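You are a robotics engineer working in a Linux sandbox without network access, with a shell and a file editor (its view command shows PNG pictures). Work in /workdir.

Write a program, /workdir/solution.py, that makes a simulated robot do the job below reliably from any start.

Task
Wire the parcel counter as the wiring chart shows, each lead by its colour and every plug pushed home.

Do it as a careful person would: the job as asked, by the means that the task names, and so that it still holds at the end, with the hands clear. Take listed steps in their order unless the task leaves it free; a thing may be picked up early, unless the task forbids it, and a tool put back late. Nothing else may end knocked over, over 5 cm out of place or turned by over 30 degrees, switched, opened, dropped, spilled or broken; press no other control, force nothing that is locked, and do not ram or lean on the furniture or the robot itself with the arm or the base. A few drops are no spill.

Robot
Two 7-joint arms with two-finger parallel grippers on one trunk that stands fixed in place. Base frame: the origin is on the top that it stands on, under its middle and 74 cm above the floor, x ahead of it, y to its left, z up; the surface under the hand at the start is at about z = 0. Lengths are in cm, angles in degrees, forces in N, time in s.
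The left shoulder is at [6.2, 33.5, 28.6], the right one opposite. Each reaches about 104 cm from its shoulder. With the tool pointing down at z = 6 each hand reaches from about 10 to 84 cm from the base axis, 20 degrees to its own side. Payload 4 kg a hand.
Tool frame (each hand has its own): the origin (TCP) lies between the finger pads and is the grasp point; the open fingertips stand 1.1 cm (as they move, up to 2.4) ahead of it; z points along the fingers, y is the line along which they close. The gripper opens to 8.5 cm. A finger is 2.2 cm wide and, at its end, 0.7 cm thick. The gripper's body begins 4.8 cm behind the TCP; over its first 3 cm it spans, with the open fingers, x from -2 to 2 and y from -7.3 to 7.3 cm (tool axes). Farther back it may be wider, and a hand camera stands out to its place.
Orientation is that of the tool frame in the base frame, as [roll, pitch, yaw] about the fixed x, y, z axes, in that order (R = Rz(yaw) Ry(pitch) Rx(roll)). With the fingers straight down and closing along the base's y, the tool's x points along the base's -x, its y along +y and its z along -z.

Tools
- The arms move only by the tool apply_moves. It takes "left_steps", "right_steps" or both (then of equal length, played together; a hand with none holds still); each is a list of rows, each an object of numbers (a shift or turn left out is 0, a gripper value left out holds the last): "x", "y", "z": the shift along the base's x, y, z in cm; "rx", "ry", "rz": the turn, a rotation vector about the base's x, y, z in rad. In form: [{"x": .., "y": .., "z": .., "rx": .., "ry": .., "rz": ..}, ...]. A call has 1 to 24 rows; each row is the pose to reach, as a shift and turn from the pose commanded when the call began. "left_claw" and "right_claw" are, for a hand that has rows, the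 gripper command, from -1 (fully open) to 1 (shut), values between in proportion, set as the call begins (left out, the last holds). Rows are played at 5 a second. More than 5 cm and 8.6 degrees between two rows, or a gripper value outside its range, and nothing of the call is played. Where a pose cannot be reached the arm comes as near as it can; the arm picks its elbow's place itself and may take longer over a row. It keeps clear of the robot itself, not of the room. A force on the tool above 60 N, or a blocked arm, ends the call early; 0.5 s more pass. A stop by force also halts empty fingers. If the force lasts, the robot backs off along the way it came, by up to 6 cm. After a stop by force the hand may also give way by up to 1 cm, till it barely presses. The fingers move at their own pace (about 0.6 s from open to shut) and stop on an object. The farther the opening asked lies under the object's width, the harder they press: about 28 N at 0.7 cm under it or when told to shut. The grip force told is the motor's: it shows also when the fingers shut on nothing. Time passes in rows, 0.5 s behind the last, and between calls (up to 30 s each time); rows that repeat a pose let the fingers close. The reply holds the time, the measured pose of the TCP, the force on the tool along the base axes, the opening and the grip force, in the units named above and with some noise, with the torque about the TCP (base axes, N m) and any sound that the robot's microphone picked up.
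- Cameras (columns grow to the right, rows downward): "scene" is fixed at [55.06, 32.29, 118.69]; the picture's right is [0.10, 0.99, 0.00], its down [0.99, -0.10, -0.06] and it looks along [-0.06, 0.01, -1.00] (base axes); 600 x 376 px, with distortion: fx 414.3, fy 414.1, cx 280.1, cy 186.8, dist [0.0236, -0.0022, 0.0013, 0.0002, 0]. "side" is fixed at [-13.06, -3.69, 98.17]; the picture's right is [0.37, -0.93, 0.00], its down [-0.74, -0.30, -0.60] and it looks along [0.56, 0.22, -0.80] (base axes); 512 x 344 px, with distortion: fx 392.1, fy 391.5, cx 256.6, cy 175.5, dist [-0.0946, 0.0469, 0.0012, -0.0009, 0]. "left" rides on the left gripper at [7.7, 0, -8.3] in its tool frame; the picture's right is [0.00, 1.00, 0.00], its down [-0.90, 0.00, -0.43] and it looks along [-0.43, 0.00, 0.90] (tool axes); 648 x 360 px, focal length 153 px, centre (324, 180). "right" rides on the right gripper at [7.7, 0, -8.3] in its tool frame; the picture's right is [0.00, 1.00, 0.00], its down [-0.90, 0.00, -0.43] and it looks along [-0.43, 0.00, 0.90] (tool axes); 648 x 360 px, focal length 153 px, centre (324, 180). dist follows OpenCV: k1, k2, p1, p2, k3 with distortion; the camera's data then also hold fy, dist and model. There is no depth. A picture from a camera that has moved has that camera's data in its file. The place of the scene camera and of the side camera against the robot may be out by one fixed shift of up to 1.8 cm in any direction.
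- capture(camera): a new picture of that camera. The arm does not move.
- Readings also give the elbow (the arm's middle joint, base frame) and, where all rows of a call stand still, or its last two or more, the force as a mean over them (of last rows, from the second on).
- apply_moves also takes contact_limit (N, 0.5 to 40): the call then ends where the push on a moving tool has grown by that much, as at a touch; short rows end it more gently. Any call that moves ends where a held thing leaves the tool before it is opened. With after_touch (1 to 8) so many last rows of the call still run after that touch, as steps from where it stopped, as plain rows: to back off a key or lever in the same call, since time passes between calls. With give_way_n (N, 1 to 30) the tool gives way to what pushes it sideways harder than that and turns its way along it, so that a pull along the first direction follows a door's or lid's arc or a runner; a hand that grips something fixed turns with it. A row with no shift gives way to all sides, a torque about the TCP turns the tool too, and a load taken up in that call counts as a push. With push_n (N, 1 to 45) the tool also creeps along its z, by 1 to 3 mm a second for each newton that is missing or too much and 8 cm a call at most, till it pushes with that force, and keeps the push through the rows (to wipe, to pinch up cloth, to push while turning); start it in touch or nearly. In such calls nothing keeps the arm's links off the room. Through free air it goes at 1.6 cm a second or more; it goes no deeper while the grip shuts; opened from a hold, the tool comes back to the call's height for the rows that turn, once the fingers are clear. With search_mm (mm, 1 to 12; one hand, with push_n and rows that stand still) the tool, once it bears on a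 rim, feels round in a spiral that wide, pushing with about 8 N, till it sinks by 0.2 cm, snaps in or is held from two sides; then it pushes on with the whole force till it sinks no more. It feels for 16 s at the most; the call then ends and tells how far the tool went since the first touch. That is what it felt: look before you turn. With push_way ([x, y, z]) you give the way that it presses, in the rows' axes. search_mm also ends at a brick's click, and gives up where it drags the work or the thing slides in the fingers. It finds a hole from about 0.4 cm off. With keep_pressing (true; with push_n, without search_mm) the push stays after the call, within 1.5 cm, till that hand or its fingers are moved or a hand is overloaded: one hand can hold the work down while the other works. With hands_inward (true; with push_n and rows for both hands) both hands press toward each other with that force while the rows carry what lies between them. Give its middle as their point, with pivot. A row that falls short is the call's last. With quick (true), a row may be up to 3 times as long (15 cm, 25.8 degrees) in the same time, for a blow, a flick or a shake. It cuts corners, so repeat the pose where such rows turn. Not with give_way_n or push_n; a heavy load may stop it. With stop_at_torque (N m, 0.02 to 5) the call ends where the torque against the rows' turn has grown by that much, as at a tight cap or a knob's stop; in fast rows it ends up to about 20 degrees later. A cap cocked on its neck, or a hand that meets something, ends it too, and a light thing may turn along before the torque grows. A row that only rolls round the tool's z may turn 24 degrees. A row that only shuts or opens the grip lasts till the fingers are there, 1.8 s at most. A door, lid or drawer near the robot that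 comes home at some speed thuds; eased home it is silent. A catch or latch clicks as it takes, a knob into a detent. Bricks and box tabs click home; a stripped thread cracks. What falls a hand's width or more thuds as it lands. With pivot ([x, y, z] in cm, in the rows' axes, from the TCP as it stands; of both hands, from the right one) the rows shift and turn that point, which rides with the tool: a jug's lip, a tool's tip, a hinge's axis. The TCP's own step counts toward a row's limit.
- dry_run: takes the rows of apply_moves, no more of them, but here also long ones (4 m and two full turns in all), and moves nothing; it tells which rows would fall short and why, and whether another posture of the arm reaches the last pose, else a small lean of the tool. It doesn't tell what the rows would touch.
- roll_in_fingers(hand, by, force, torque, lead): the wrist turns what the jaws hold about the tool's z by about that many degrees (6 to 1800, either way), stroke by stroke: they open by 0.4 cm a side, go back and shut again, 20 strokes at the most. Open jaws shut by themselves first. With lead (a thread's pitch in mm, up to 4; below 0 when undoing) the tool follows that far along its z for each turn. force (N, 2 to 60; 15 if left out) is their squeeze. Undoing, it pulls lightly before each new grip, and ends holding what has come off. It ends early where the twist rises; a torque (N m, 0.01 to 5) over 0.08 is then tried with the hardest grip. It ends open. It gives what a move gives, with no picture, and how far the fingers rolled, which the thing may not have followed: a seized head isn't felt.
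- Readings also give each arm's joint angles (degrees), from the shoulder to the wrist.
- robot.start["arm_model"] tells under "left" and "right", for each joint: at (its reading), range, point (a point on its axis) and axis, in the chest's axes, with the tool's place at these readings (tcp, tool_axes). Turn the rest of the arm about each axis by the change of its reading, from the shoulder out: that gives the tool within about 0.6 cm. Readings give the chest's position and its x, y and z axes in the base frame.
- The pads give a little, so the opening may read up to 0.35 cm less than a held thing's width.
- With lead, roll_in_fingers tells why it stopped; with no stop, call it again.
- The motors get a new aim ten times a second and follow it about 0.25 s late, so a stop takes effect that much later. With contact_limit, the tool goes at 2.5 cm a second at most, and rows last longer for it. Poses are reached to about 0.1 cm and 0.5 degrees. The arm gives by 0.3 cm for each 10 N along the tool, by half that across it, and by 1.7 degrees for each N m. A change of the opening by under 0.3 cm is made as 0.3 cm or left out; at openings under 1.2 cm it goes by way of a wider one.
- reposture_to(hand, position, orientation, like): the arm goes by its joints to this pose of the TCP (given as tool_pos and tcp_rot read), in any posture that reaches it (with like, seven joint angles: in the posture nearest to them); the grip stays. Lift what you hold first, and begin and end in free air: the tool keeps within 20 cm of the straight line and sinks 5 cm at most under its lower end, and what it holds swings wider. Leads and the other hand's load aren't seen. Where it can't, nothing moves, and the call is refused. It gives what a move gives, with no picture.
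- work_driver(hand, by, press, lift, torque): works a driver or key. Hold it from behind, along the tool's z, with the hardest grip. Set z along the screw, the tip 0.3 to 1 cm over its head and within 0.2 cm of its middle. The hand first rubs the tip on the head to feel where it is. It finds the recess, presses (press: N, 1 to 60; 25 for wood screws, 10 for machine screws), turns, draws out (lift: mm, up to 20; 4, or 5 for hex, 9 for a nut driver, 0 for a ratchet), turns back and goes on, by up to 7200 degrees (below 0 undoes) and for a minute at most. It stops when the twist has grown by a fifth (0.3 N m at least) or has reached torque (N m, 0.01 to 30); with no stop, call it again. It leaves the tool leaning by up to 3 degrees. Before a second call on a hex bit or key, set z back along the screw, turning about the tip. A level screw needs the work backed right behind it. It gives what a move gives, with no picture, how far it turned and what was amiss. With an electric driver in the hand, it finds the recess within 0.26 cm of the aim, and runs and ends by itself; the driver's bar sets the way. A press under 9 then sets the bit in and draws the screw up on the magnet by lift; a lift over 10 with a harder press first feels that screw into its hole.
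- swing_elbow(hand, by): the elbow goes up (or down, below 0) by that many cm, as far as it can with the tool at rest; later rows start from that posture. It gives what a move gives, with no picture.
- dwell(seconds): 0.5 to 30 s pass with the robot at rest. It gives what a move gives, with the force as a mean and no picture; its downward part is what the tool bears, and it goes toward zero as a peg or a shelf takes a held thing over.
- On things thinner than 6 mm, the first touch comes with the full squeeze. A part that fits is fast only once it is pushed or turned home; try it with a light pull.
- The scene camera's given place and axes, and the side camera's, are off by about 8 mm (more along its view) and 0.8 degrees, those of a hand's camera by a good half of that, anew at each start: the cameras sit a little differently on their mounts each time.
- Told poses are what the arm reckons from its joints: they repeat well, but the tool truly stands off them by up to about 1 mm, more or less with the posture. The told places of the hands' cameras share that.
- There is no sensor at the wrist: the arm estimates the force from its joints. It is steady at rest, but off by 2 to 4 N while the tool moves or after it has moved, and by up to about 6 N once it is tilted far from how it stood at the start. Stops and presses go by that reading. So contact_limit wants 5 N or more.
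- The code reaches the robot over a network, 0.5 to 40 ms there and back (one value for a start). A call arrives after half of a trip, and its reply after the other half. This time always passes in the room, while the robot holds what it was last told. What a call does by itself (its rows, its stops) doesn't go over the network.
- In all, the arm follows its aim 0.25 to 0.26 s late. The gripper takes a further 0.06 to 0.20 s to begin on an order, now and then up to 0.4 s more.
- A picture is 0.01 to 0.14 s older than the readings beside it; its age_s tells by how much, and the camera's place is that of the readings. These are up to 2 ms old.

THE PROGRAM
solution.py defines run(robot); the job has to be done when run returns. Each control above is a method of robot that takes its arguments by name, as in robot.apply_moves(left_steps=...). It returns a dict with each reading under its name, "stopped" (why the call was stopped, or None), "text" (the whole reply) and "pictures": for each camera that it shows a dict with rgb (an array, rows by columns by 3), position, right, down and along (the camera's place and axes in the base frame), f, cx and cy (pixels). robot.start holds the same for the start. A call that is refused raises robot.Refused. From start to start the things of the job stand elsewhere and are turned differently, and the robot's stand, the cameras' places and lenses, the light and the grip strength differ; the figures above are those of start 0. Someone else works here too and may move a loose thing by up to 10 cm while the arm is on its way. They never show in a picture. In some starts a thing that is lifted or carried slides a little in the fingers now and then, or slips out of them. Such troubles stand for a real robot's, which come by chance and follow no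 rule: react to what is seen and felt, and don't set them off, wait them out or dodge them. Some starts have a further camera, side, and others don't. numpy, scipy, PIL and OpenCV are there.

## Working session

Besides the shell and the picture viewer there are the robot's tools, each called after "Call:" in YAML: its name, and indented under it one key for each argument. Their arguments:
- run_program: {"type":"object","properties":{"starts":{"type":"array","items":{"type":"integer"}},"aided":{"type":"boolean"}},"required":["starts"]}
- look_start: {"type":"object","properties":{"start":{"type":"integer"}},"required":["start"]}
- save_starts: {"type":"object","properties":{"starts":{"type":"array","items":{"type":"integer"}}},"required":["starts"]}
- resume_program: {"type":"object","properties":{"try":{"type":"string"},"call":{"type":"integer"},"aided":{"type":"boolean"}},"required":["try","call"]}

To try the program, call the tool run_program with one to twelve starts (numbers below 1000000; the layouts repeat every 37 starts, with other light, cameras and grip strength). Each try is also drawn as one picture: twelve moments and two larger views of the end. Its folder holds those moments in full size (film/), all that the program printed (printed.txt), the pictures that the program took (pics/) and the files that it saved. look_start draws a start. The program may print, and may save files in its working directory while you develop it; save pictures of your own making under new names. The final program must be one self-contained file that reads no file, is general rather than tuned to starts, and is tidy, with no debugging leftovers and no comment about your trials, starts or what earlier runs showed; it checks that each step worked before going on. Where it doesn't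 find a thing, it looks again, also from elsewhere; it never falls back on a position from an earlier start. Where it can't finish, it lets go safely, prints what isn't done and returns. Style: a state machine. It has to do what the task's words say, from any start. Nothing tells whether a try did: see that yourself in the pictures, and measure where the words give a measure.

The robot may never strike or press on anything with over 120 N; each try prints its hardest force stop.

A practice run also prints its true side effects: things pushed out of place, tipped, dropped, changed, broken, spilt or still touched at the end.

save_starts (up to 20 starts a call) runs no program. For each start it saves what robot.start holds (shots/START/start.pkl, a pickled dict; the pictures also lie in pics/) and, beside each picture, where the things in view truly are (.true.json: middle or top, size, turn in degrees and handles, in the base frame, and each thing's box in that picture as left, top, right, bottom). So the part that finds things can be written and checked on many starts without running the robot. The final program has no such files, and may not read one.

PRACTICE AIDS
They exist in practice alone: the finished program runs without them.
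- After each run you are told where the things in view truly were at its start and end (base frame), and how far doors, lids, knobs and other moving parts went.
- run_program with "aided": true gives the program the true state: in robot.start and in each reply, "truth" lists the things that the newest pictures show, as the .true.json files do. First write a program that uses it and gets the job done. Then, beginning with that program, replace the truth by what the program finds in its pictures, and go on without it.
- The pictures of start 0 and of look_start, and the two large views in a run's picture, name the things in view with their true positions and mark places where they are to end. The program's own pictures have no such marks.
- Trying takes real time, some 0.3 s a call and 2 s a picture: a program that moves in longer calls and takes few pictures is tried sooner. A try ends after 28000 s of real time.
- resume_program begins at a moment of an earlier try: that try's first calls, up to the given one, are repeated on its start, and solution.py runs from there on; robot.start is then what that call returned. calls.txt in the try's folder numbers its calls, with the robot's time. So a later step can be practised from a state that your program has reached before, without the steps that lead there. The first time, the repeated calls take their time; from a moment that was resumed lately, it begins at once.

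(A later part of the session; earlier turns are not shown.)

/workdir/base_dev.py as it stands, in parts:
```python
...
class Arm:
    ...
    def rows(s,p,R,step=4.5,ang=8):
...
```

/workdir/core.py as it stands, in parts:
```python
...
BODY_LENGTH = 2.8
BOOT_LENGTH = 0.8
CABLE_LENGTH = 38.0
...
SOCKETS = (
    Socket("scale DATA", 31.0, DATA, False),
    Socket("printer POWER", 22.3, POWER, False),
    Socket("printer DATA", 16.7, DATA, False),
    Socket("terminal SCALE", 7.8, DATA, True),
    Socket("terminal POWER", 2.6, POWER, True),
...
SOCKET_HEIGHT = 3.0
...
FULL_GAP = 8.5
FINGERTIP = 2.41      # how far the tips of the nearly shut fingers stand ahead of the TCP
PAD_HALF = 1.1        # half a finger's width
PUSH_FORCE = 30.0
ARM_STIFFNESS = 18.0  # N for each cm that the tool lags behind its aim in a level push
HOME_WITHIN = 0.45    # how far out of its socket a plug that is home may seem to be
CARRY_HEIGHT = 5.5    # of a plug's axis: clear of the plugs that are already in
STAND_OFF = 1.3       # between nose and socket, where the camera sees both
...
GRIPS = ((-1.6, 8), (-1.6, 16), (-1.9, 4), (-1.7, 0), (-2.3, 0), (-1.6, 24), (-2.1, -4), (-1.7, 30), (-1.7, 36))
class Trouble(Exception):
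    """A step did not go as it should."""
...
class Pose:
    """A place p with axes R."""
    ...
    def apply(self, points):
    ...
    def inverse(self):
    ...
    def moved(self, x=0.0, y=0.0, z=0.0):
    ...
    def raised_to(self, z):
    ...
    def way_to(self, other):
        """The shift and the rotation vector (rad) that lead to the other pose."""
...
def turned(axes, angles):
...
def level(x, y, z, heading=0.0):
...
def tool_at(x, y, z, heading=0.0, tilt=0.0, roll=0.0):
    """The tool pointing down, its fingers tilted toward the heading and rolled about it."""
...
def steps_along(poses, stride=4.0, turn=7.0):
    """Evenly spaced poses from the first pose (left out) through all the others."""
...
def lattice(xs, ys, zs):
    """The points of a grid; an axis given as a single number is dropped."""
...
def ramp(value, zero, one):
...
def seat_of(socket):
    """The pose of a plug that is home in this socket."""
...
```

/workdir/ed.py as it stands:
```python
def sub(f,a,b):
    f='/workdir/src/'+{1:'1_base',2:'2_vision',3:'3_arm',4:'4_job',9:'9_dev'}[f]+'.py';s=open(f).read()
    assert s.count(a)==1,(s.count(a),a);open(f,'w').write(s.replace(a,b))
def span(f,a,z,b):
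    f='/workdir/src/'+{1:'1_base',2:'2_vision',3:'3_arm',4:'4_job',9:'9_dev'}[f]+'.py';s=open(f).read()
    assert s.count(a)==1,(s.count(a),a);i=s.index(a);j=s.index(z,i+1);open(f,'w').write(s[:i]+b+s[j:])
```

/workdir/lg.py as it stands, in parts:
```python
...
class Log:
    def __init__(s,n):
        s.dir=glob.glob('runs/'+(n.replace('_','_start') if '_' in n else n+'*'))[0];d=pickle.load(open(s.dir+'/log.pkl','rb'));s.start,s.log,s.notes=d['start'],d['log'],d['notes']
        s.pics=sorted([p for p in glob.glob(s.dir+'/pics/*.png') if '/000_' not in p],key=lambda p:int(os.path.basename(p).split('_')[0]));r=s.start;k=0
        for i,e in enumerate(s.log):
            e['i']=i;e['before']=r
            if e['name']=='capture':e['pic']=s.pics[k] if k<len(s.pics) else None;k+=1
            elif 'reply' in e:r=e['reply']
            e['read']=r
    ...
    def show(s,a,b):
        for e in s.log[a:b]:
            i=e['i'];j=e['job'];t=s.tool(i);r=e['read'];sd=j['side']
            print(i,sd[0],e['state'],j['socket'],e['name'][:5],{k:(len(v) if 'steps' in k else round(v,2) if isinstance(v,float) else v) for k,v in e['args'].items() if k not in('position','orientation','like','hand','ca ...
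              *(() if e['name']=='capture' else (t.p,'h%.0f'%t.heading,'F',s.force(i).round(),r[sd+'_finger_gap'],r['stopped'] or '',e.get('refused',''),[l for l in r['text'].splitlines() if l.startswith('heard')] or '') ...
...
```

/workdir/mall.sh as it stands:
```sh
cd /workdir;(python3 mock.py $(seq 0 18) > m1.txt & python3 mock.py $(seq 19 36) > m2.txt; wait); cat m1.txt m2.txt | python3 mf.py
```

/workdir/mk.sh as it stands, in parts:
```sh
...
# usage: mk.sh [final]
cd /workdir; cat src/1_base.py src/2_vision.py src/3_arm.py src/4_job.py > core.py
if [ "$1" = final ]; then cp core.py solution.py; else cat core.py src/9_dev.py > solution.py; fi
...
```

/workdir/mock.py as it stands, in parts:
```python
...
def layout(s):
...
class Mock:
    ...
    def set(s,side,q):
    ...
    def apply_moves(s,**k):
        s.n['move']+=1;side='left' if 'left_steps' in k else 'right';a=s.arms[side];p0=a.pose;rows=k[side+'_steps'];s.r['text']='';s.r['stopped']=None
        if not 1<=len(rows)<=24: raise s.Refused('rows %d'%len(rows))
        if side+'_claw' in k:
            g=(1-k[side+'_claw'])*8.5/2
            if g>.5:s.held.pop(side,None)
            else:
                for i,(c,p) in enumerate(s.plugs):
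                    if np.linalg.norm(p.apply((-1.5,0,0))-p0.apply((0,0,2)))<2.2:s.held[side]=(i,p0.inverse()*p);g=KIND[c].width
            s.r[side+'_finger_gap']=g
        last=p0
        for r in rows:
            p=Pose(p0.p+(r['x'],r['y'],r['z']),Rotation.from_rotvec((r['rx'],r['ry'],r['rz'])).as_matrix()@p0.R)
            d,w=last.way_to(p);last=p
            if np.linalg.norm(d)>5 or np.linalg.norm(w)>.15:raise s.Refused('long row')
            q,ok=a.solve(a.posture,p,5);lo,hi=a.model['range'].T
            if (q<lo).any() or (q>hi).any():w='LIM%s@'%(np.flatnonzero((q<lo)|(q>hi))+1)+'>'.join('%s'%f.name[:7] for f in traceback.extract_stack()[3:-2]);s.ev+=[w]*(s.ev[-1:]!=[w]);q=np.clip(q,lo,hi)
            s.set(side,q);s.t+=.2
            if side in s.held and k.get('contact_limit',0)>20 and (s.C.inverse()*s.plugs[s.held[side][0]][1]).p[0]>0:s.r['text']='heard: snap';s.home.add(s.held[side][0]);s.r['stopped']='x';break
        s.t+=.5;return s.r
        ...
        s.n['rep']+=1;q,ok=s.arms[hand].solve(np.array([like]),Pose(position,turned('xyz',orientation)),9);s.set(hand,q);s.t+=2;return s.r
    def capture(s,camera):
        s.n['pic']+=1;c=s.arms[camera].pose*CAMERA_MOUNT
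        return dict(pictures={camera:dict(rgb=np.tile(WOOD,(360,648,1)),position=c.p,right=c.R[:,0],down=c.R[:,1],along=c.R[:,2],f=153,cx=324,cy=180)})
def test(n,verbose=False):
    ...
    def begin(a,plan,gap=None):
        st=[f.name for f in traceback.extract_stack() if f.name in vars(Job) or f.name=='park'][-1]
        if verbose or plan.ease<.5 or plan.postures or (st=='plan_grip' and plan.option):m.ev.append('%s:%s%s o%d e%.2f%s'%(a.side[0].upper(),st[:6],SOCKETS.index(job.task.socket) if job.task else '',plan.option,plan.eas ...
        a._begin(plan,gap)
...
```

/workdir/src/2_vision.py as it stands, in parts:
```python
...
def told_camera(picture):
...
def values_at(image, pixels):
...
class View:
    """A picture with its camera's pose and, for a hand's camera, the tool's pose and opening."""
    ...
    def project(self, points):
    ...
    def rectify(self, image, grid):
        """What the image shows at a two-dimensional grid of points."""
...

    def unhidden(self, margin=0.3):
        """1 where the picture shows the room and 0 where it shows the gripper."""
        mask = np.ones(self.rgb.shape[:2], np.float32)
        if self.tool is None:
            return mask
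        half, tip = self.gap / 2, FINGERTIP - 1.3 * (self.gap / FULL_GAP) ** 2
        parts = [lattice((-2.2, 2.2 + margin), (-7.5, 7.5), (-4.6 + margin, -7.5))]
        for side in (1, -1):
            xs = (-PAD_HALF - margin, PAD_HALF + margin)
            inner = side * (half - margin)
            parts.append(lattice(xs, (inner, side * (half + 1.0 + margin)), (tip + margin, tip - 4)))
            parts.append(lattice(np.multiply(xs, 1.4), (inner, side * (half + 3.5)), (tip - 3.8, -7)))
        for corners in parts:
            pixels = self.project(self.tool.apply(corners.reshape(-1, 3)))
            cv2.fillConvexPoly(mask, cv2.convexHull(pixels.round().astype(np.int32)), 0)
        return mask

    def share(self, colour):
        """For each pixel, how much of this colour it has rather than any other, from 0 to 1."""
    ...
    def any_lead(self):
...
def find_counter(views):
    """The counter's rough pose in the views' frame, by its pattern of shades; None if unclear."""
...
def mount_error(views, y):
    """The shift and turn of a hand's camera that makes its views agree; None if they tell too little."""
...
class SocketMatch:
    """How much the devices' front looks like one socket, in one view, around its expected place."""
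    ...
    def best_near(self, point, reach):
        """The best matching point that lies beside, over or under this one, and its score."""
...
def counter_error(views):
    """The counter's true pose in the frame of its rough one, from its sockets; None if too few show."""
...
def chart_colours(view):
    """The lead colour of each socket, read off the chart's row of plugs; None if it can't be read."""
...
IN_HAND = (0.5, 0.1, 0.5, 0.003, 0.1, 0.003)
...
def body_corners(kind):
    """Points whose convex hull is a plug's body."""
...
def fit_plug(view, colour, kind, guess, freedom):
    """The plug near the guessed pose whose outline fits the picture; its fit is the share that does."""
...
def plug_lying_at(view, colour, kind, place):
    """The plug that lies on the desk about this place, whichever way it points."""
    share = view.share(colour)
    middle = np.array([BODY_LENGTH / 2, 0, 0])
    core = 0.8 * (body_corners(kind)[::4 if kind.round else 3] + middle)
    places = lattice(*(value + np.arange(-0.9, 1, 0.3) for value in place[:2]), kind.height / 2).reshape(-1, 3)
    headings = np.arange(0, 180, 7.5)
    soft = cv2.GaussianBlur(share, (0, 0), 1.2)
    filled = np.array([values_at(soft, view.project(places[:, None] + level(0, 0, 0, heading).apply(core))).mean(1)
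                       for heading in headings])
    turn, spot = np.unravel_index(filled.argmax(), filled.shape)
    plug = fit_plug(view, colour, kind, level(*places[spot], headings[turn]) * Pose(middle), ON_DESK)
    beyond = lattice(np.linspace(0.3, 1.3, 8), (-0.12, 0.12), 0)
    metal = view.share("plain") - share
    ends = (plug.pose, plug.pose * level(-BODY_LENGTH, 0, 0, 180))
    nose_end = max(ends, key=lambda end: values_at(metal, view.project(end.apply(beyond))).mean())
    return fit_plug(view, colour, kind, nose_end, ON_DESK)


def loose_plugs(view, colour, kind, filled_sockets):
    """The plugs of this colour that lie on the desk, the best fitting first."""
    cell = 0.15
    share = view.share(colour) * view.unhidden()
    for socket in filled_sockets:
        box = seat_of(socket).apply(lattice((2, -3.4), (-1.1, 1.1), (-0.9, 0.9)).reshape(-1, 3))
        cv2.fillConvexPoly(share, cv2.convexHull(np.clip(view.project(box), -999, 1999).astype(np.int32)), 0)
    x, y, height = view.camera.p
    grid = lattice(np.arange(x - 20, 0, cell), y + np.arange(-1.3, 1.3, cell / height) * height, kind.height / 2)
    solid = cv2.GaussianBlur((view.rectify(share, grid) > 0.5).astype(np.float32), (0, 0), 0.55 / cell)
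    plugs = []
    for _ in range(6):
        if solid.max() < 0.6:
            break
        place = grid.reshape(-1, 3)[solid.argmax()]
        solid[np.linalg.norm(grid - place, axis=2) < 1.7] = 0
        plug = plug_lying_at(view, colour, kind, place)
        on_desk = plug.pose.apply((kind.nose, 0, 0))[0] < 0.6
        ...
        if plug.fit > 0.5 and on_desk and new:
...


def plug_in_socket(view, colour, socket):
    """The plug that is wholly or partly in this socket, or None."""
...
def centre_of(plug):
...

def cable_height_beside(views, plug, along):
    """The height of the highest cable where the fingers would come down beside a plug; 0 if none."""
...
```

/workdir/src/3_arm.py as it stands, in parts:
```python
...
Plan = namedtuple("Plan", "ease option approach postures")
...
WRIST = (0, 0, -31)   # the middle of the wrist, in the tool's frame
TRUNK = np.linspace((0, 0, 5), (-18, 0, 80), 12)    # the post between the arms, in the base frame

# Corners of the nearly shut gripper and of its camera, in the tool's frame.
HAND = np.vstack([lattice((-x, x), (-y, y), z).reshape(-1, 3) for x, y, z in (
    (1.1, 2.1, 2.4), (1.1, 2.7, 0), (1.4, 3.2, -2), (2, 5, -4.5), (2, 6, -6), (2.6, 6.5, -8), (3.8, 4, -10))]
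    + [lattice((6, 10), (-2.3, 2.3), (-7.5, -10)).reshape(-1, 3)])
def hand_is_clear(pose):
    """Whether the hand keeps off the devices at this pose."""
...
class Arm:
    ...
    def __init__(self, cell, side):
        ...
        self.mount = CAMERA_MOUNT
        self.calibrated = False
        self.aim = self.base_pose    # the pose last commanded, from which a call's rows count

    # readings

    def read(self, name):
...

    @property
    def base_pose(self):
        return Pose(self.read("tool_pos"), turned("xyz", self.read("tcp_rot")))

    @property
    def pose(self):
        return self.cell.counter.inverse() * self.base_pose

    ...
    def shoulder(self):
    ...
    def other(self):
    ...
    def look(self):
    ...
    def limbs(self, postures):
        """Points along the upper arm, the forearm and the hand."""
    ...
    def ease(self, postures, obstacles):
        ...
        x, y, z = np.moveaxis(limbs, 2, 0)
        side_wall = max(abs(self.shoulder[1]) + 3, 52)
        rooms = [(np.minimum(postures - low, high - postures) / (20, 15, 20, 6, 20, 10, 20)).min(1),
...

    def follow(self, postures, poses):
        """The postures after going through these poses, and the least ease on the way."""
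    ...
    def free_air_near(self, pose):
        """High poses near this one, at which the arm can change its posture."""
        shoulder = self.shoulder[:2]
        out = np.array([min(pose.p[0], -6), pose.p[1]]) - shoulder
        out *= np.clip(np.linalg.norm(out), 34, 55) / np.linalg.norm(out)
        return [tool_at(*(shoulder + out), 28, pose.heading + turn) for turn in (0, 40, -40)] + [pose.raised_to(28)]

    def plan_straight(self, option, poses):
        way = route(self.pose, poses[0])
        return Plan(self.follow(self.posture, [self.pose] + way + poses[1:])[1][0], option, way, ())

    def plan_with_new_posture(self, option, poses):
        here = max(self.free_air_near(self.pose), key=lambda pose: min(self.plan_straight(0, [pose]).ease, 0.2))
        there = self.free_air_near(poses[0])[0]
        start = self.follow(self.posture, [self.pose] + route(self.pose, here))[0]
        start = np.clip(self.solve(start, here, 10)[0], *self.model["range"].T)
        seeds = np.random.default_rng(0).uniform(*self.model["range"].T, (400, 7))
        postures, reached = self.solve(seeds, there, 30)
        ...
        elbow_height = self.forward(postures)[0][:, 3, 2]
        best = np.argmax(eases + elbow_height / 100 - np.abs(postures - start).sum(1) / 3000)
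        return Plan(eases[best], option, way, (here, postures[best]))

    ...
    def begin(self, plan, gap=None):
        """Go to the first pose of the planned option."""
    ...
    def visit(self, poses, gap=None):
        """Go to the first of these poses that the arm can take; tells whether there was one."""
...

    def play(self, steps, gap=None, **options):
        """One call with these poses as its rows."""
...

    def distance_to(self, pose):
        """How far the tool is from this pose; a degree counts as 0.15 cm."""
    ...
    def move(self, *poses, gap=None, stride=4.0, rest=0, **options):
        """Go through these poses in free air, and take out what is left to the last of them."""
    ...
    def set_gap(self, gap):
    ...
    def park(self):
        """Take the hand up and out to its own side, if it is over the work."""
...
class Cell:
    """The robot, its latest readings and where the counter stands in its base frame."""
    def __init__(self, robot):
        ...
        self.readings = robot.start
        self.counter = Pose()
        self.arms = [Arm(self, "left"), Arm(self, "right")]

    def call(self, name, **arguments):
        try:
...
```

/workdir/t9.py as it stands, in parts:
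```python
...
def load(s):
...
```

```bash
cd /workdir && python3 - <<'E'
from ed import *
s=open('src/2_vision.py').read();i=s.index('def cable_height_beside')
open('src/2_vision.py','w').write(s[:i]+'''def cable_heights(views, plug, places):
    """For each place along a plug, the height of a cable that is in the fingers' way there; 0 if none is.

    The last view has to show the cable, and no other view may show that there is none.
    """
    heights = np.arange(0.2, 3.5, 0.3)
    lengthwise = np.arange(min(places) - 1.2, max(places) + 1.21, 0.1)
    half = plug.kind.width / 2 + 1.25
    cells = level(*plug.pose.p[:2], 0, plug.pose.heading).apply(lattice(lengthwise, np.arange(-half, half, 0.1), heights))
    boot = lattice((-BODY_LENGTH, -BODY_LENGTH - 2), (-0.4, 0.4), (-0.3, 0.3)).reshape(-1, 3)
    taken = True
    for view in views:
        known = view.unhidden()
        for part in (body_corners(plug.kind), boot):
            view.blank(known, plug.pose.apply(part))
        pixels = view.project(cells)
        seen = values_at(cv2.erode(known, np.ones((5, 5))), pixels) > 0.9
        taken = taken & ((values_at(view.any_lead(), pixels) > 0.42) | ~seen)
    counts = {place: (taken & seen)[np.abs(lengthwise - place) < 1.2].sum((0, 1)) for place in places}
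    return {place: heights[count >= 0.7 * count.max()].mean() if count.max() > 10 else 0.0
            for place, count in counts.items()}
''')
sub(2,'''    def unhidden(self''','''    def blank(self, image, corners):
        """Set to 0 what the convex body with these corners covers in the image."""
        pixels = np.clip(self.project(corners.reshape(-1, 3)), -9999, 9999).round().astype(np.int32)
        cv2.fillConvexPoly(image, cv2.convexHull(pixels), 0)

    def unhidden(self''')
sub(2,'''            pixels = self.project(self.tool.apply(corners.reshape(-1, 3)))
            cv2.fillConvexPoly(mask, cv2.convexHull(pixels.round().astype(np.int32)), 0)
''','''            self.blank(mask, self.tool.apply(corners))
''')
span(2,"        box = seat_of(socket).apply","    x, y, height = view.camera.p","        view.blank(share, seat_of(socket).apply(lattice((0.6, -3.4), (-1.1, 1.1), (-0.9, 0.9))))\n")
span(2,"    beyond = lattice(np.linspace(0.3","    return fit_plug(view, colour, kind, nose_end",'''    metal = view.share("plain")
    nose = lattice(np.linspace(0.3, 0.9, 5), (-0.12, 0.12), 0)
    tails = np.array([level(0.8, 0, -0.1, bend).apply(lattice(np.linspace(-0.4, 2.2, 12), 0, 0))
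                      for bend in range(-45, 46, 9)])

    def nosiness(end):
        cable = values_at(share, view.project(end.apply(tails))).mean(1).max()
        return values_at(metal, view.project(end.apply(nose))).mean() - 2 * cable

    nose_end = max((plug.pose, plug.pose * level(-BODY_LENGTH, 0, 0, 180)), key=nosiness)
''')
sub(3,'''TRUNK = np.linspace((0, 0, 5), (-18, 0, 80), 12)    # the post between the arms, in the base frame
''','''TRUNK = np.vstack([np.linspace((5, 0, 5), (-18, 0, 76), 12), lattice(-11, (-6, 0, 6), 83)])    # in the base frame
''')
span(3,"        side_wall = max(","    def follow",'''        trunk, other_arm = (np.linalg.norm(limbs[:, :, None] - points, axis=3).min((1, 2)) for points in obstacles)
        side_wall = max(self.shoulder[1] + 3, 52)
        rooms = [(np.minimum(postures - low, high - postures) / (20, 15, 20, 6, 20, 10, 20)).min(1),
                 (postures[:, 3] - 8) / 20,                         # a nearly straight elbow
                 0.5 + np.abs(postures[:, 5]) / 30,                 # a nearly straight wrist
                 (z[:, -3] - 22) / 15,                              # a low elbow
                 (side_wall - y.max(1)) / 4,
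                 (side_wall - 4 - y[:, -1]) / 4,                    # the hand is wider than the arm
                 (np.where(z > 46, 29, 18) - x).min(1) / 4,         # the chart and the wall behind it
                 np.max([-9 - x, y + 40, 62 - z], 0).min(1) / 4,    # the shelves
                 (trunk - 8) / 4,
                 (other_arm - 14.5) / 4]
        return np.minimum(np.min(rooms, 0), 1)

    def obstacles(self):
        """Points on the trunk and points on the other arm."""
        return self.cell.counter.inverse().apply(TRUNK), self.other.limbs(self.other.posture)[0]

''')
span(3,"        shoulder = self.shoulder[:2]\n        out","        return [tool_at(*(shoulder + out)",'''        shoulder, other_arm = self.shoulder[:2], self.obstacles()[1][:, :2]
        for y in np.linspace(pose.p[1], 0, 8):
            out = np.array([min(pose.p[0], -6), y]) - shoulder
            out *= np.clip(np.linalg.norm(out), 34, 55) / np.linalg.norm(out)
            if np.linalg.norm(other_arm - shoulder - out, axis=1).min() > 22:
                break
''')
sub(3,"seeds = np.random.default_rng(0).uniform(","seeds = self.chance.uniform(")
sub(3,"        self.calibrated = False\n","        self.calibrated = False\n        self.chance = np.random.default_rng(0)\n")
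sub(3,'''        best = np.argmax(eases + elbow_height / 100 - np.abs(postures - start).sum(1) / 3000)
''','''        variety = self.chance.uniform(0, 0.1 * min(self.cell.setbacks, 4), len(postures))
        best = np.argmax(eases + elbow_height / 100 - np.abs(postures - start).sum(1) / 3000 + variety)
''')
sub(3,"        self.counter = Pose()\n","        self.counter = Pose()\n        self.setbacks = 0\n        self.popped = False    # whether a plug has been heard to come out\n")
sub(3,'''        return Plan(self.follow(self.posture, [self.pose] + way + poses[1:])[1][0], option, way, ())
''','''        ease = self.follow(self.posture, [self.pose] + way + poses[1:])[1][0]
        if ease > 0 and "fall short" in self.cell.ask("dry_run", **self.rows(way + poses[1:]))["text"]:
            ease = 0
        return Plan(ease, option, way, ())
''')
sub(3,'''        here = max(self.free_air_near(self.pose), key=lambda pose: min(self.plan_straight(0, [pose]).ease, 0.2))
''','''        places = self.free_air_near(self.pose)
        here = next((pose for pose in places if self.plan_straight(0, [pose]).ease > 0.1), places[0])
''')
span(3,"    def play(self","    def distance_to",'''    def rows(self, steps):
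        """These poses as the rows of a call."""
        shifts = [np.ravel(self.aim.way_to(self.cell.counter * step)).tolist() for step in steps]
        return {f"{self.side}_steps": [dict(zip(("x", "y", "z", "rx", "ry", "rz"), shift)) for shift in shifts]}

    def play(self, steps, gap=None, **options):
        """One call with these poses as its rows."""
        if gap is not None:
            options[f"{self.side}_claw"] = float(np.clip(1 - 2 * gap / FULL_GAP, -1, 1))
        reply = self.cell.call("apply_moves", **self.rows(steps), **options)
        cut_short = reply["stopped"] or "search_mm" in options or "out of reach" in reply["text"]
        self.aim = self.base_pose if cut_short else self.cell.counter * steps[-1]

''')
s=open('src/3_arm.py').read();i=s.index('    def call(self, name')
open('src/3_arm.py','w').write(s[:i]+'''    def ask(self, name, **arguments):
        try:
            return getattr(self.robot, name)(**arguments)
        except self.robot.Refused as refusal:
            raise Trouble(f"{name} was refused: {refusal}") from refusal

    def call(self, name, **arguments):
        self.readings = self.ask(name, **arguments)
        self.popped |= self.heard("pop")
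        return self.readings

    def expect_no_stop(self):
        if self.readings["stopped"]:
            raise Trouble(self.readings["stopped"])

    def heard(self, *sounds):
        return any(line.startswith("heard") and sound in line
                   for line in self.readings["text"].splitlines() for sound in sounds)
''')
sub(3,'''    @property
    def posture(self):''','''    @property
    def holds_something(self):
        return self.gap > 0.9

    @property
    def posture(self):''')
E
cat > src/4_job.py <<'E'
# ---------------------------------------------------------------- handling a plug

def grip_pose(plug_pose, along, tilt, floor):
    """The tool's pose with the pads' middle so far along a plug and their lowest edge at floor."""
    tool = tool_at(0, 0, 0, plug_pose.heading, tilt)
    height = floor - tool.apply(lattice((-PAD_HALF, PAD_HALF), 0, FINGERTIP))[:, 2].min()
    aim = plug_pose.apply((along, 0, 0))
    ahead = (aim[2] - height) / tool.R[2, 2]
    return tool.moved(*(aim - ahead * tool.R[:, 2]))


def hold_of(tool, plug_pose):
    """A plug's pose in the tool's frame once the fingers have centred it and squared it up."""
    seen = tool.inverse() * plug_pose
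    return Pose(seen.p * (1, 0, 1), turned("y", np.degrees(np.arctan2(-seen.R[2, 0], seen.R[0, 0]))))


def clearly_apart(view, one, other, across):
    """Whether two poses of a held plug differ by more than the view could be mistaken."""
    middles = [pose.apply((-BODY_LENGTH / 2, 0, 0)) - view.camera.p for pose in (one, other)]
    depths = np.linalg.norm(middles, axis=1)
    return (np.linalg.norm(np.cross(*middles)) / depths[0] > across or abs(depths[0] - depths[1]) > 0.8
            or np.degrees(np.linalg.norm(one.way_to(other)[1])) > 9)


def carry_path(start, goal, turn_side):
    """The poses of a plug from where it lies to its goal; a half turn goes by turn_side."""
    heading = (start.heading - 45 * turn_side + 180) % 360 - 180 + 45 * turn_side
    lifted = start.raised_to(CARRY_HEIGHT)
    drawn_back = lifted.moved(x=min(-6 - lifted.p[0], 0))
    above = goal.moved(x=min(-4 - goal.p[0], 0)).raised_to(CARRY_HEIGHT)
    halfway = level(*(drawn_back.p + above.p) / 2, heading / 2)
    return [lifted, drawn_back, halfway.moved(x=-abs(heading) / 45), above, goal]


def rake_path(plug, spot, tilt, turn):
    """The tool's poses for coming down beyond a plug and drawing it over the desk toward a spot."""
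    way = (spot - centre_of(plug))[:2]
    frame = level(*centre_of(plug), np.degrees(np.arctan2(-way[1], -way[0])))
    corners = plug.pose.apply(np.vstack([body_corners(plug.kind), (plug.kind.nose, 0, 0)]))
    beyond = frame.inverse().apply(corners)[:, 0].max() + 1.7 + tilt / 60
    start = grip_pose(frame * level(beyond, 0, 0, turn), 0, tilt, 0.3)
    return [start.moved(z=4), start, start.moved(*-frame.R[:, 0] * min(np.linalg.norm(way) + 1, 12))]


def cable_course(end, other_end):
    """Roughly how a lead's cable runs, seen from above, with its plugs at these poses."""
    t = np.linspace(0, 1, 80)[:, None]
    for bulge in range(2, 40, 2):
        a, b = (pose.apply(lattice(-BODY_LENGTH - BOOT_LENGTH - np.array([0, bulge]), 0, 0))[:, :2]
                for pose in (end, other_end))
        course = (1 - t) ** 3 * a[0] + 3 * t * (1 - t) ** 2 * a[1] + 3 * t ** 2 * (1 - t) * b[1] + t ** 3 * b[0]
        if np.linalg.norm(np.diff(course, axis=0), axis=1).sum() > CABLE_LENGTH:
            break
    return np.vstack([end.p[:2], course])


def burial(course, plug):
    """How badly a cable on this course would be in the way of gripping a plug, from 0 to 1."""
    return ramp(np.linalg.norm(course - centre_of(plug)[:2], axis=1).min(), 5.5, 1.5) ** 2


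def calibration_poses(y, size):
    """Poses that show one part of the desk with the wrist turned about each of its axes."""
    return [tool_at(x, y + size * aside, z, *(size * np.array(angles))) for x, aside, z, *angles in (
        (-6, 0, 18, 0, 0, 0), (-8, 8, 18, -40, 0, 0), (-6, 3, 21, -10, 0, 22), (-3, 0, 19, 0, 28, 0),
        (-6, -3, 21, 10, 0, -22), (-8, -8, 18, 40, 0, 0), (-12, 0, 18, 0, -15, 0), (-7, 5, 24, 25, 10, 0),
        (-7, -5, 15, -25, 10, 0))]


# ---------------------------------------------------------------- the job

TRIES_PER_SOCKET = 14
MOST_SETBACKS = 50


class Job:
    """The state machine: each state is a method that returns the next state, or None at the end."""

    def __init__(self, robot):
        self.cell = Cell(robot)
        self.arm = self.cell.arms[0]
        self.surveyed = False
        self.wiring = {}            # socket: the colour that the chart gives it
        self.snapped = set()        # sockets into which a plug has been pushed all the way
        self.filled = set()         # of those, the ones whose plug was then seen home
        self.unchecked = set()      # sockets that have to be looked at before going on
        self.audited = True         # whether all were looked at since a lead was last handled
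        self.tries = Counter()      # by socket or by the name of a step
        self.socket = None          # the socket in work,
        self.plug = None            # the plug that is meant for it,
        self.views = []             # and the views that showed this plug, the widest first
        self.stroke = []            # the tool's poses for gripping or raking the plug
        self.after_grip = None      # the state that follows a good grip
        self.spot = None            # where to lay the plug if it has to be gripped afresh
        self.hold = None            # the held plug's pose in the tool's frame
        self.hold_seen = None       # and how the camera saw that pose
        self.seat = None            # the plug's pose when home, as seen from close by

    def run(self):
        state = self.locate_counter
        while state:
            try:
                state = state()
            except Trouble as trouble:
                print(f"{state.__name__}: {trouble}")
                self.cell.setbacks += 1
                given_up = self.cell.setbacks > MOST_SETBACKS
                state = None if state == self.finish else self.finish if given_up else self.recover
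        missing = [socket.name for socket in SOCKETS if socket not in self.filled]
        print("Not done, no plug is home in: " + ", ".join(missing) if missing else "Every plug is home.")

    def attempt(self, step):
        """Count an attempt at a step; tells how many came before."""
        self.tries[step] += 1
        return self.tries[step] - 1

    def mate_of(self, socket):
        """The socket at the other end of the same lead."""
        return next(other for other in SOCKETS if other != socket and self.wiring[other] == self.wiring[socket])

    def arm_for(self, *ys):
        """The arm that best reaches these places along the row."""
        def strain(arm):
            x, y, _ = arm.shoulder
            behind_the_row = 100 * (x > -15)
            return max(np.hypot(x + 8, y - place) for place in ys) + behind_the_row - 6 * (arm is self.arm)
        return min(self.cell.arms, key=strain)

    def use(self, arm):
        """Work with this arm from now on; tells whether its camera is calibrated."""
        if arm is not self.arm:
            self.arm.park()
            self.arm = arm
        return arm.calibrated

    def next_step(self):
        if not self.arm.calibrated:
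            return self.calibrate_camera
        if not self.surveyed:
            return self.survey_sockets
        if not self.wiring:
            return self.read_chart
        if self.cell.popped:
            self.unchecked |= self.filled
            self.cell.popped = False
        if self.unchecked:
            self.socket = min(self.unchecked, key=lambda socket: abs(socket.y - self.arm.pose.p[1]))
            near = abs(self.socket.y - self.arm.pose.p[1]) < 2
            return self.check_socket if near or self.use(self.arm_for(self.socket.y)) else self.next_step
        return self.choose_plug

    # getting to know the place

    def locate_counter(self):
        pictures = list(self.cell.robot.start["pictures"].values())
        for turn in (40, -80, 0):
            counter = find_counter([View(picture, told_camera(picture)) for picture in pictures])
            if counter:
                self.cell.counter = counter
                self.arm = self.arm_for(SOCKETS[-1].y)
                self.arm.other.park()
                return self.next_step
            for arm in self.cell.arms:
                arm.play(steps_along([arm.pose, arm.pose * level(0, 0, 0, turn)]), contact_limit=10)
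            pictures += [self.cell.robot.capture(camera=name)["pictures"][name] for name in ("scene", "left", "right")]
        print("The counter was not found.")
        return None

    def calibrate_camera(self):
        """Find how this hand's camera truly sits, from views of the desk with the wrist turned."""
        attempt = self.attempt(("calibrate", self.arm.side))
        x, y, _ = self.arm.shoulder
        places = sorted(range(-24, 25, 6), key=lambda place: abs(np.hypot(x + 6, y - place) - 46) + abs(place) / 9)
        choices = [(place, size) for size in (1, 0.7) for place in places[attempt:attempt + 3]]
        plan = self.arm.plan([calibration_poses(*choice) for choice in choices])
        if attempt > 3 or not plan:
            print(f"The {self.arm.side} camera could not be calibrated.")
            return self.finish
        self.arm.begin(plan, FULL_GAP)
        views = []
        for pose in calibration_poses(*choices[plan.option]):
            self.arm.move(pose, rest=2)
            views.append(self.arm.look())
        error = mount_error(views, choices[plan.option][0])
        if error:
            self.arm.mount, self.arm.calibrated = self.arm.mount * error, True
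        return self.next_step

    def survey_sockets(self):
        """Look along the devices' fronts and fix the counter's pose by its sockets."""
        attempt = self.attempt("survey")
        views = []
        for y in np.arange(-26, 27, 10.4) + 2.5 * attempt:
            poses = [tool_at(-7, y, 9 + attempt, 0, tilt) for tilt in (28, 18, 8)]
            if np.linalg.norm((poses[0].p - self.arm.shoulder)[:2]) < 68 and self.arm.visit(poses, FULL_GAP):
                views.append(self.arm.look())
        error = counter_error(views) if views else None
        if error:
            self.cell.counter, self.surveyed = self.cell.counter * error, True
        elif attempt >= 2:
            print("The sockets were not found.")
            return self.finish
        return self.next_step

    def read_chart(self):
        own_side = np.sign(self.arm.shoulder[1])
        for x, y, z in ((9, 4, 36), (12, 0, 32), (6, 10, 32), (12, -4, 38)):
            if self.arm.visit([tool_at(x, own_side * y, z, 0, tilt) for tilt in (45, 35)], FULL_GAP):
                self.wiring = chart_colours(self.arm.look())
                if self.wiring:
                    return self.next_step
        print("The chart could not be read.")
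        return self.finish

    # picking a plug

    def choose_plug(self):
        """Look over the desk and pick the plug that is best taken next."""
        wanted = [socket for socket in SOCKETS if socket not in self.filled and self.tries[socket] < TRIES_PER_SOCKET]
        if not wanted:
            return self.audit
        y = min(wanted[-1].y + 12, np.mean([wanted[-1].y, self.mate_of(wanted[-1]).y]) + 6)
        if not self.use(self.arm_for(y)):
            return self.next_step
        for count, (x, aside, z) in enumerate(((-8, 0, 20), (-8, 14, 20), (-8, -14, 20), (-16, 0, 28), (-5, 0, 14))):
            poses = [tool_at(x, np.clip(y + aside, -28, 28) * part, z, 0, tilt)
                     for part in (1, 0.7, 0.4) for tilt in (0, 15)]
            if self.arm.visit(poses, 3):
                self.views = [self.arm.look()]
                choices = self.price_plugs(wanted, whole_leads=count < 3)
                if choices:
                    _, self.plug, self.socket = min(choices, key=lambda choice: choice[0])
                    ready = self.use(self.arm_for(self.plug.pose.p[1], self.socket.y))
                    return self.inspect_plug if ready else self.next_step
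        print(f"No loose {self.wiring[wanted[-1]]} plug was found for {wanted[-1].name}.")
        self.tries[wanted[-1]] += TRIES_PER_SOCKET // 3
        self.unchecked |= {wanted[-1], self.mate_of(wanted[-1])}
        return self.next_step

    def price_plugs(self, wanted, whole_leads):
        """(cost, plug, socket) for the loose plugs in view; dear are those whose cable would bury a plug."""
        leads = {}
        for colour in dict.fromkeys(self.wiring[socket] for socket in wanted):
            free = [socket for socket in SOCKETS if self.wiring[socket] == colour and socket not in self.filled]
            leads[colour] = (loose_plugs(self.views[0], colour, free[0].kind, self.filled)[:len(free)], free)
        choices = []
        for colour, (plugs, free) in leads.items():
            if len(plugs) == 2:
                leftward = sum(plug.pose.R[:, 1] for plug in plugs) + (0, 1, 0)
                plugs.sort(key=lambda plug: -centre_of(plug) @ leftward)
            elif plugs and len(free) == 2:
                free = [] if whole_leads else sorted(free, key=lambda socket: abs(socket.y - plugs[0].pose.p[1]))
            strangers = [plug for name, (group, _) in leads.items() if name != colour for plug in group]
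            for plug, socket in zip(plugs, free):
                twins = [twin for twin in plugs if twin is not plug]
                course = cable_course(seat_of(socket), twins[0].pose if twins else seat_of(self.mate_of(socket)))
                buried = [burial(course, other) for other in strangers] + [burial(course[:55], twin) for twin in twins]
                cost = 6 * sum(buried) + min(self.tries[socket], 4) / 2 - plug.pose.p[0] / 12 + socket.y / 15
                if socket in wanted:
                    choices.append((cost, plug, socket))
        return choices

    def inspect_plug(self):
        """Look at the chosen plug from close by."""
        plug = self.plug
        self.attempt(self.socket)
        x, y, _ = centre_of(plug)
        poses = [tool_at(min(x, -4), y, 0, heading, tilt, roll) * Pose((0, 0, -back))
                 for heading in (plug.pose.heading, 0) for roll in (0, 15, -15, 30, -30)
                 for tilt in (0, 15, -12, 30) for back in (8, 13)]
        if not self.arm.visit([pose for pose in poses if hand_is_clear(pose)], plug.kind.width + JAW_PLAY):
            raise Trouble(f"the {plug.colour} plug is out of reach")
        self.views.append(self.arm.look())
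        for seen in loose_plugs(self.views[-1], plug.colour, plug.kind, self.filled):
            if np.linalg.norm(centre_of(seen) - centre_of(plug)) < 1.5:
                self.plug = seen
                return self.plan_grip
        print(f"The {plug.colour} plug is no longer where it was seen.")
        return self.choose_plug

    def plan_grip(self):
        """Find a grip that takes the plug to its socket, or else a way to get it to a better place."""
        plug = self.plug
        anywhere = (-1.6, -2.4, -0.8, -3.1, 0.0)
        cables = cable_heights(self.views, plug, {*dict(GRIPS), *anywhere})
        floors = {along: 0.45 if height else 0.2 for along, height in cables.items()}
        crowded, failures = cables[anywhere[0]] > 0, self.tries["grip", self.socket]
        if crowded and not self.attempt(("put off", self.socket)):
            self.tries[self.socket] += 2
            return self.choose_plug
        spots = self.free_spots(nearby=crowded)
        self.spot = level(*spots[0]).moved(x=BODY_LENGTH / 2)
        grips = [grip_pose(plug.pose, along, tilt, floors[along]) for along, tilt in GRIPS if cables[along] < 0.8]
        if failures < 2 and self.go_to_grip(grips, self.path_to_socket, self.carry_plug):
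            return self.grip_plug
        grips = [grip_pose(plug.pose, along, tilt, floors[along])
                 for along in sorted(anywhere, key=lambda along: min(np.ceil(cables[along]), 2))
                 for tilt in (0, 15, -15, 30, -30)]
        if failures < 3 and self.go_to_grip(grips, self.path_to_desk, self.shift_plug):
            return self.grip_plug
        self.tries["grip", self.socket] = 0
        if self.go_over([rake_path(plug, spot, tilt, turn) for spot in spots[self.tries["rake"] % 5 * 6:][:40:2]
                         for tilt in (0, 15, 26, 35) for turn in (0, 20, -20)]):
            return self.rake_plug
        raise Trouble(f"no way was found to take the {plug.colour} plug")

    def free_spots(self, nearby):
        """Places on bare desk for the plug, near itself or near its socket; the best first."""
        view, middle, cell = self.views[0], centre_of(self.plug), 0.25
        target = middle if nearby else np.array([-9, self.socket.y, 0])
        grid = lattice(np.arange(-28, -2, cell), target[1] + np.arange(-20, 20, cell), middle[2])
        taken = (view.rectify(cv2.dilate(view.any_lead(), None), grid) > 0.4) | (view.rectify(view.unhidden(), grid) < 1)
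        from_plug = np.linalg.norm(grid - middle, axis=2)
        bare = np.pad(~taken | (from_plug < 2), 1).astype(np.uint8)
        room = cell * cv2.distanceTransform(bare, cv2.DIST_L2, 5)[1:-1, 1:-1]
        reach = np.linalg.norm((grid - self.arm.shoulder)[..., :2], axis=2)
        tether = np.linalg.norm(grid - seat_of(self.mate_of(self.socket)).p, axis=2)
        excess = np.maximum([reach - 68, 28 - reach, tether - 27, grid[..., 0] + 7, 3 - from_plug], 0).sum(0)
        merit = np.minimum(room, 3.5) - np.linalg.norm(grid - target, axis=2) / (5 if nearby else 10) - excess
        return grid[::4, ::4].reshape(-1, 3)[np.argsort(-merit[::4, ::4].ravel())]

    def path_to_socket(self, start):
        seat = seat_of(self.socket)
        return self.path_to(start, seat.moved(x=-self.socket.kind.nose - STAND_OFF)) + [seat]

    def path_to_desk(self, start):
        return self.path_to(start, self.spot)

    def path_to(self, start, goal):
        return carry_path(start, goal, np.sign(self.socket.y - self.mate_of(self.socket).y))

    def go_to_grip(self, grips, path_from, then):
        """Go over the first of these grips with which the plug can follow its path; tells if there is one."""
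        self.after_grip = then
        holds = [hold_of(grip, self.plug.pose) for grip in grips]
        return self.go_over([[grip.moved(z=4), grip] + [pose * hold.inverse() for pose in path_from(grip * hold)]
                             for grip, hold in zip(grips, holds)])

    def go_over(self, strokes):
        """Go to where the first stroke that the arm can follow begins; tells whether there is one."""
        strokes = [stroke for stroke in strokes if all(map(hand_is_clear, stroke))]
        plan = self.arm.plan(strokes)
        if plan:
            self.stroke, self.audited = strokes[plan.option], False
            self.arm.begin(plan)
        return bool(plan)

    def rake_plug(self):
        """Draw the plug over the desk to where it can be gripped."""
        self.attempt("rake")
        self.arm.set_gap(0.8)
        self.arm.move(self.stroke[1], stride=0.5, contact_limit=9)
        self.arm.move(self.stroke[2], stride=0.7, contact_limit=9)
        self.arm.move(self.stroke[2].moved(z=5), stride=1.5)
        self.tries["rake"] = 0
        return self.next_step

    def grip_plug(self):
        plug = self.plug
        self.attempt(("grip", self.socket))
        self.arm.move(self.stroke[1], stride=0.5, contact_limit=9)
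        self.arm.set_gap(0)
        if not self.arm.holds_something:
            raise Trouble(f"the fingers missed the {plug.colour} plug")
        self.hold = hold_of(self.arm.pose, plug.pose)
        if self.after_grip != self.shift_plug:
            view = self.arm.look()
            seen = fit_plug(view, plug.colour, plug.kind, view.tool * self.hold, IN_HAND)
            too_wide = self.arm.gap - plug.kind.width
            if seen.fit < 0.5 or not -0.12 < too_wide < (0.6 if plug.kind.round else 0.12):
                raise Trouble(f"the {plug.colour} plug sits badly in the fingers (opening {self.arm.gap} cm)")
            self.hold_seen = view.tool.inverse() * seen.pose
            if clearly_apart(view, view.tool * self.hold, seen.pose, 0.3):
                self.hold = hold_of(view.tool, seen.pose)
        self.tries["grip", self.socket] = self.tries["push"] = 0
        return self.after_grip

    def take_along(self, poses, stride=2.0, **options):
        """Move the held plug through these poses of its own."""
        self.arm.move(*[pose * self.hold.inverse() for pose in poses], stride=stride, **options)
        if not self.arm.holds_something:
            raise Trouble("the plug slipped out of the fingers")

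    def shift_plug(self):
        """Take the held plug to where it can be gripped properly."""
        self.unchecked.discard(self.socket)
        self.take_along(self.path_to_desk(self.arm.pose * self.hold)[:-1])
        return self.lay_down

    def lay_down(self):
        """Lower the held plug to the desk."""
        tool = self.arm.pose
        lowest = min(tool.apply(HAND)[:, 2].min(), (tool * self.hold).apply(body_corners(self.plug.kind))[:, 2].min())
        self.hold = None
        self.arm.play(steps_along([tool, tool.moved(z=min(0.15 - lowest, 0))], 0.6)[:24], contact_limit=6)
        return self.let_go

    def let_go(self):
        self.hold = None
        self.arm.set_gap(self.socket.kind.width + JAW_PLAY)
        self.arm.move(self.arm.pose.moved(z=2), self.arm.pose.moved(z=5.5), stride=1.5, rest=1)
        return self.next_step

    # plugging it in

    def carry_plug(self):
        self.take_along(self.path_to_socket(self.arm.pose * self.hold)[:-1], rest=1)
        return self.aim_plug

    def aim_plug(self):
        """See how the plug now sits in the fingers and where exactly the socket is, and line them up."""
        plug, socket, view = self.plug, self.socket, self.arm.look()
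        expected = view.tool * self.hold_seen
        seen = fit_plug(view, plug.colour, plug.kind, expected, IN_HAND)
        if seen.fit < 0.5:
            return self.shift_plug
        if clearly_apart(view, expected, seen.pose, 0.12):
            slide = expected.inverse() * seen.pose
            self.hold, self.hold_seen = self.hold * slide, self.hold_seen * slide
        point, score = SocketMatch(view, socket, 0.8).best_near(seat_of(socket).p, 0.5)
        self.seat = seat_of(socket)
        if score > 0.5:
            self.seat = self.seat.moved(y=point[1] - socket.y)
            self.hold = self.hold.moved(y=(view.tool.inverse() * seen.pose).p[1] - self.hold.p[1])
        if not hand_is_clear(self.seat.moved(x=-0.1) * self.hold.inverse()):
            return self.shift_plug
        self.unchecked.add(socket)
        self.take_along([self.seat.moved(x=-plug.kind.nose - 0.5)], 0.4)
        return self.push_plug

    def push_plug(self):
        """Push straight in, harder each time; if that has failed, let the tool feel for the socket."""
        if self.attempt("push") == 0:
            home = self.seat * self.hold.inverse()
            aims = [self.arm.pose] + [home.moved(x=depth) for depth in (0.7, 1.3, 1.9)]
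            for start, end in zip(aims, aims[1:]):
                force_left = float(PUSH_FORCE - ARM_STIFFNESS * max(start.p[0] - self.arm.pose.p[0], 0))
                if force_left < 5:
                    break
                self.arm.play(steps_along([start, end], 0.2), contact_limit=force_left)
                if self.cell.heard("snap", "click") or self.cell.readings["stopped"] or not self.arm.holds_something:
                    break
        else:
            self.arm.play([self.arm.pose] * 4, push_n=PUSH_FORCE, search_mm=4,
                          push_way=self.cell.counter.R[:, 0].tolist())
        if self.cell.heard("snap", "click"):
            self.snapped.add(self.socket)
            return self.let_go
        print(f"No snap at {self.socket.name}.")
        entered = (self.arm.pose * self.hold).p[0] > 0.5 - self.plug.kind.nose
        return self.let_go if entered or not self.arm.holds_something else self.draw_back

    def draw_back(self):
        """Draw a plug that has not found its socket back, to try again."""
        front = self.seat.moved(x=-self.plug.kind.nose - STAND_OFF) * self.hold.inverse()
        self.arm.play([self.arm.pose] * 2)
        self.arm.play(steps_along([self.arm.pose, front], 0.25) + [front], contact_limit=10)
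        if self.cell.readings["stopped"] or not self.arm.holds_something:
            return self.let_go
        return self.aim_plug if self.tries["push"] < 2 else self.shift_plug

    def check_socket(self):
        """See whether the socket has its plug, and whether that is home."""
        socket, self.plug = self.socket, None
        self.filled.discard(socket)
        pushed_enough = socket in self.snapped or self.tries["push again", socket] >= 3
        for x, z in ((-1.5, 10.5), (-4, 9)):
            poses = [tool_at(x - tilt / 20, socket.y, z, 0, tilt) for tilt in (8, 0, 20, 36)]
            there = np.linalg.norm(self.arm.pose.p - poses[0].p) < 2
            if there or self.arm.visit(poses, socket.kind.width + JAW_PLAY):
                self.plug = plug_in_socket(self.arm.look(), self.wiring[socket], socket) or self.plug
                if self.plug and pushed_enough and self.plug.pose.p[0] > -HOME_WITHIN:
                    self.filled.add(socket)
                    break
        self.unchecked.discard(socket)
        if socket in self.filled:
            return self.next_step
        print(f"The plug of {socket.name} is not home.")
        self.snapped.discard(socket)
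        if not self.plug:
            self.tries["push again", socket] = 0
        return self.grip_in_socket if self.plug and self.attempt(socket) < TRIES_PER_SOCKET else self.next_step

    def grip_in_socket(self):
        """Go to take hold of a plug that hangs in its socket, to push it home."""
        self.attempt(("push again", self.socket))
        self.unchecked.add(self.socket)
        self.seat = seat_of(self.socket)
        self.spot = level(-7, self.socket.y, self.plug.kind.height / 2)
        grips = [grip_pose(self.plug.pose, along, tilt, SOCKET_HEIGHT - 0.8) for along, tilt in GRIPS]
        if not self.go_to_grip(grips, lambda start: [self.seat], self.push_plug):
            raise Trouble(f"no grip was found for the plug in {self.socket.name}")
        return self.grip_plug

    # ending, well or not

    def audit(self):
        """With all leads laid, see once more that each plug is still home."""
        if self.audited:
            return self.finish
        self.unchecked, self.audited = set(self.filled), True
        return self.next_step

    def recover(self):
        """After trouble: put down what is held, get clear and go on."""
        if self.hold and self.arm.holds_something:
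            return self.lay_down
        return self.let_go if self.hold or self.socket and self.arm.pose.p[2] < 7 else self.next_step

    def finish(self):
        if self.hold:
            self.lay_down()
            self.let_go()
        self.arm.visit([self.arm.pose.moved(x=-3).raised_to(18)] + self.arm.free_air_near(self.arm.pose))
        return None


def run(robot):
    Job(robot).run()
E
cat > src/9_dev.py <<'E'


# ---- development recorder
import pickle as _pk, time as _tm, traceback as _tb, sys as _sys, io as _io
class _Rec:
    def __init__(s, robot):
        s._r=robot; s.start=robot.start; s.Refused=robot.Refused; s.log=[]; s.job=None; s.state=None
    def __getattr__(s, name):
        def f(**k):
            e=dict(name=name,args=k,state=s.state); s.log.append(e)
            j=s.job
            e['job']=dict(side=j.arm.side,counter=(j.cell.counter.p,j.cell.counter.R),mount=(j.arm.mount.p,j.arm.mount.R),
                hold=j.hold and (j.hold.p,j.hold.R),socket=j.socket and SOCKETS.index(j.socket),filled=[SOCKETS.index(x) for x in j.filled],
                plug=j.plug and (j.plug.pose.p,j.plug.pose.R),seat=j.seat and j.seat.p,mounts=[a.calibrated and (a.mount.p,a.mount.R) for a in j.cell.arms])
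            try: r=getattr(s._r,name)(**k)
            except s.Refused as x: e['refused']=str(x); raise
            e['reply']={a:b for a,b in r.items() if a!='pictures'}
            e['reply']['pictures']={c:{a:b for a,b in p.items() if a!='rgb'} for c,p in r['pictures'].items()}
            return r
        return f
_RESUME=None
def run(robot):
    rec=_Rec(robot); job=Job(rec); rec.job=job; t0=_tm.time(); notes=[]
    def note(*a): notes.append('[%d] '%len(rec.log)+' '.join(map(str,a)))
    globals()['print']=note
    import functools
    for n in [n for n,f in vars(Job).items() if callable(f) and f.__code__.co_argcount==1 and n not in('run','__init__','arm_for')]:
        def wrap(f,n=n):
            @functools.wraps(f)
            def g():
                old=rec.state; rec.state=n
                if n in('shift_plug','rake_plug'): note('~'+n,SOCKETS.index(job.socket))
                try: return f()
                finally: rec.state=old
            return g
        setattr(job,n,wrap(getattr(job,n)))
    if _RESUME: _RESUME(job)
    try: job.run()
    except Exception: note(_tb.format_exc()[-900:])
    finally:
        st={a:b for a,b in robot.start.items() if a!='pictures'}
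        st['pictures']={c:{a:b for a,b in p.items() if a!='rgb'} for c,p in robot.start['pictures'].items()}
        _pk.dump(dict(start=st,log=rec.log,notes=notes),open('log.pkl','wb'))
        _sys.stdout.write('%d notes; %s (%.0f s real)\n'%(len(notes),notes[-1][-300:],_tm.time()-t0))
E
python3 - <<'E'
from ed import *
sub(1,"PUSH_FORCE = 30.0\n","JAW_PLAY = 0.9        # how much wider than a plug the fingers open around it\nPUSH_FORCE = 30.0\n")
s=open('mock.py').read()
s=s.replace("SOCKETS.index(job.task.socket) if job.task","SOCKETS.index(job.socket) if job.socket").replace("    def capture(s","    def dry_run(s,**k):s.n['dry']+=1;return dict(text='')\n    def capture(s").replace("st=='plan_grip'","st=='go_over'")
s=s.replace("            s.set(side,q);s.t+=.2\n","""            o=a.pose;s.set(side,q);s.t+=.2
            if abs(s.r[side+'_finger_gap']-.8)<.01 and o.p[2]<3.5 and abs(a.pose.p[2]-o.p[2])<.05:
                for pl in s.plugs:
                    if np.linalg.norm(pl[1].apply((-1.4,0,0))-o.apply((0,0,2.4)))<4:pl[1]=pl[1].moved(*(a.pose.p-o.p)[:2]);s.ev+=['raked']*(s.ev[-1]!='raked')
""")
open('mock.py','w').write(s)
s=open('lg.py').read()
s=s.replace("elif 'reply' in e:r=","elif 'reply' in e and e['name']!='dry_run':r=").replace("            i=e['i'];j=e['job'];t=s.tool(i)","            if e['name']=='dry_run':\n                if 'every row' not in e.get('reply',{}).get('text',''):print(e['i'],'dry',e.get('refused') or e['reply']['text'][:170])\n                continue\n            i=e['i'];j=e['job'];t=s.tool(i)")
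open('lg.py','w').write(s)
import pickle,glob
from lg import *
for r in ('23','5','14','34','2'):
    L=Log('008_'+r);f=f'shots/{r}/layout.pkl';a=pickle.load(open(f,'rb'));pickle.dump((L.log[-1]['job']['counter'],a[1]),open(f,'wb'))
E
./mk.sh; sh mall.sh | grep -v "rep . sv5$"
```

```text
5 rep 9 
16 rep 8 
18 rep 4 plan_grip: no way was found to take the orange plug | Not done,
19 rep 1 sv5 | raked
20 rep 1 sv5 | L:go_ove0 o5 e0.14
23 rep 7 sv5 | raked
29 rep 5 sv5 | L:go_ove9 o6 e0.29*
30 rep 8 
33 rep 5 sv5 | raked
34 rep 5 L:go_ove0 o3 e0.11
35 rep 6 L:go_ove0 o0 e0.24
```

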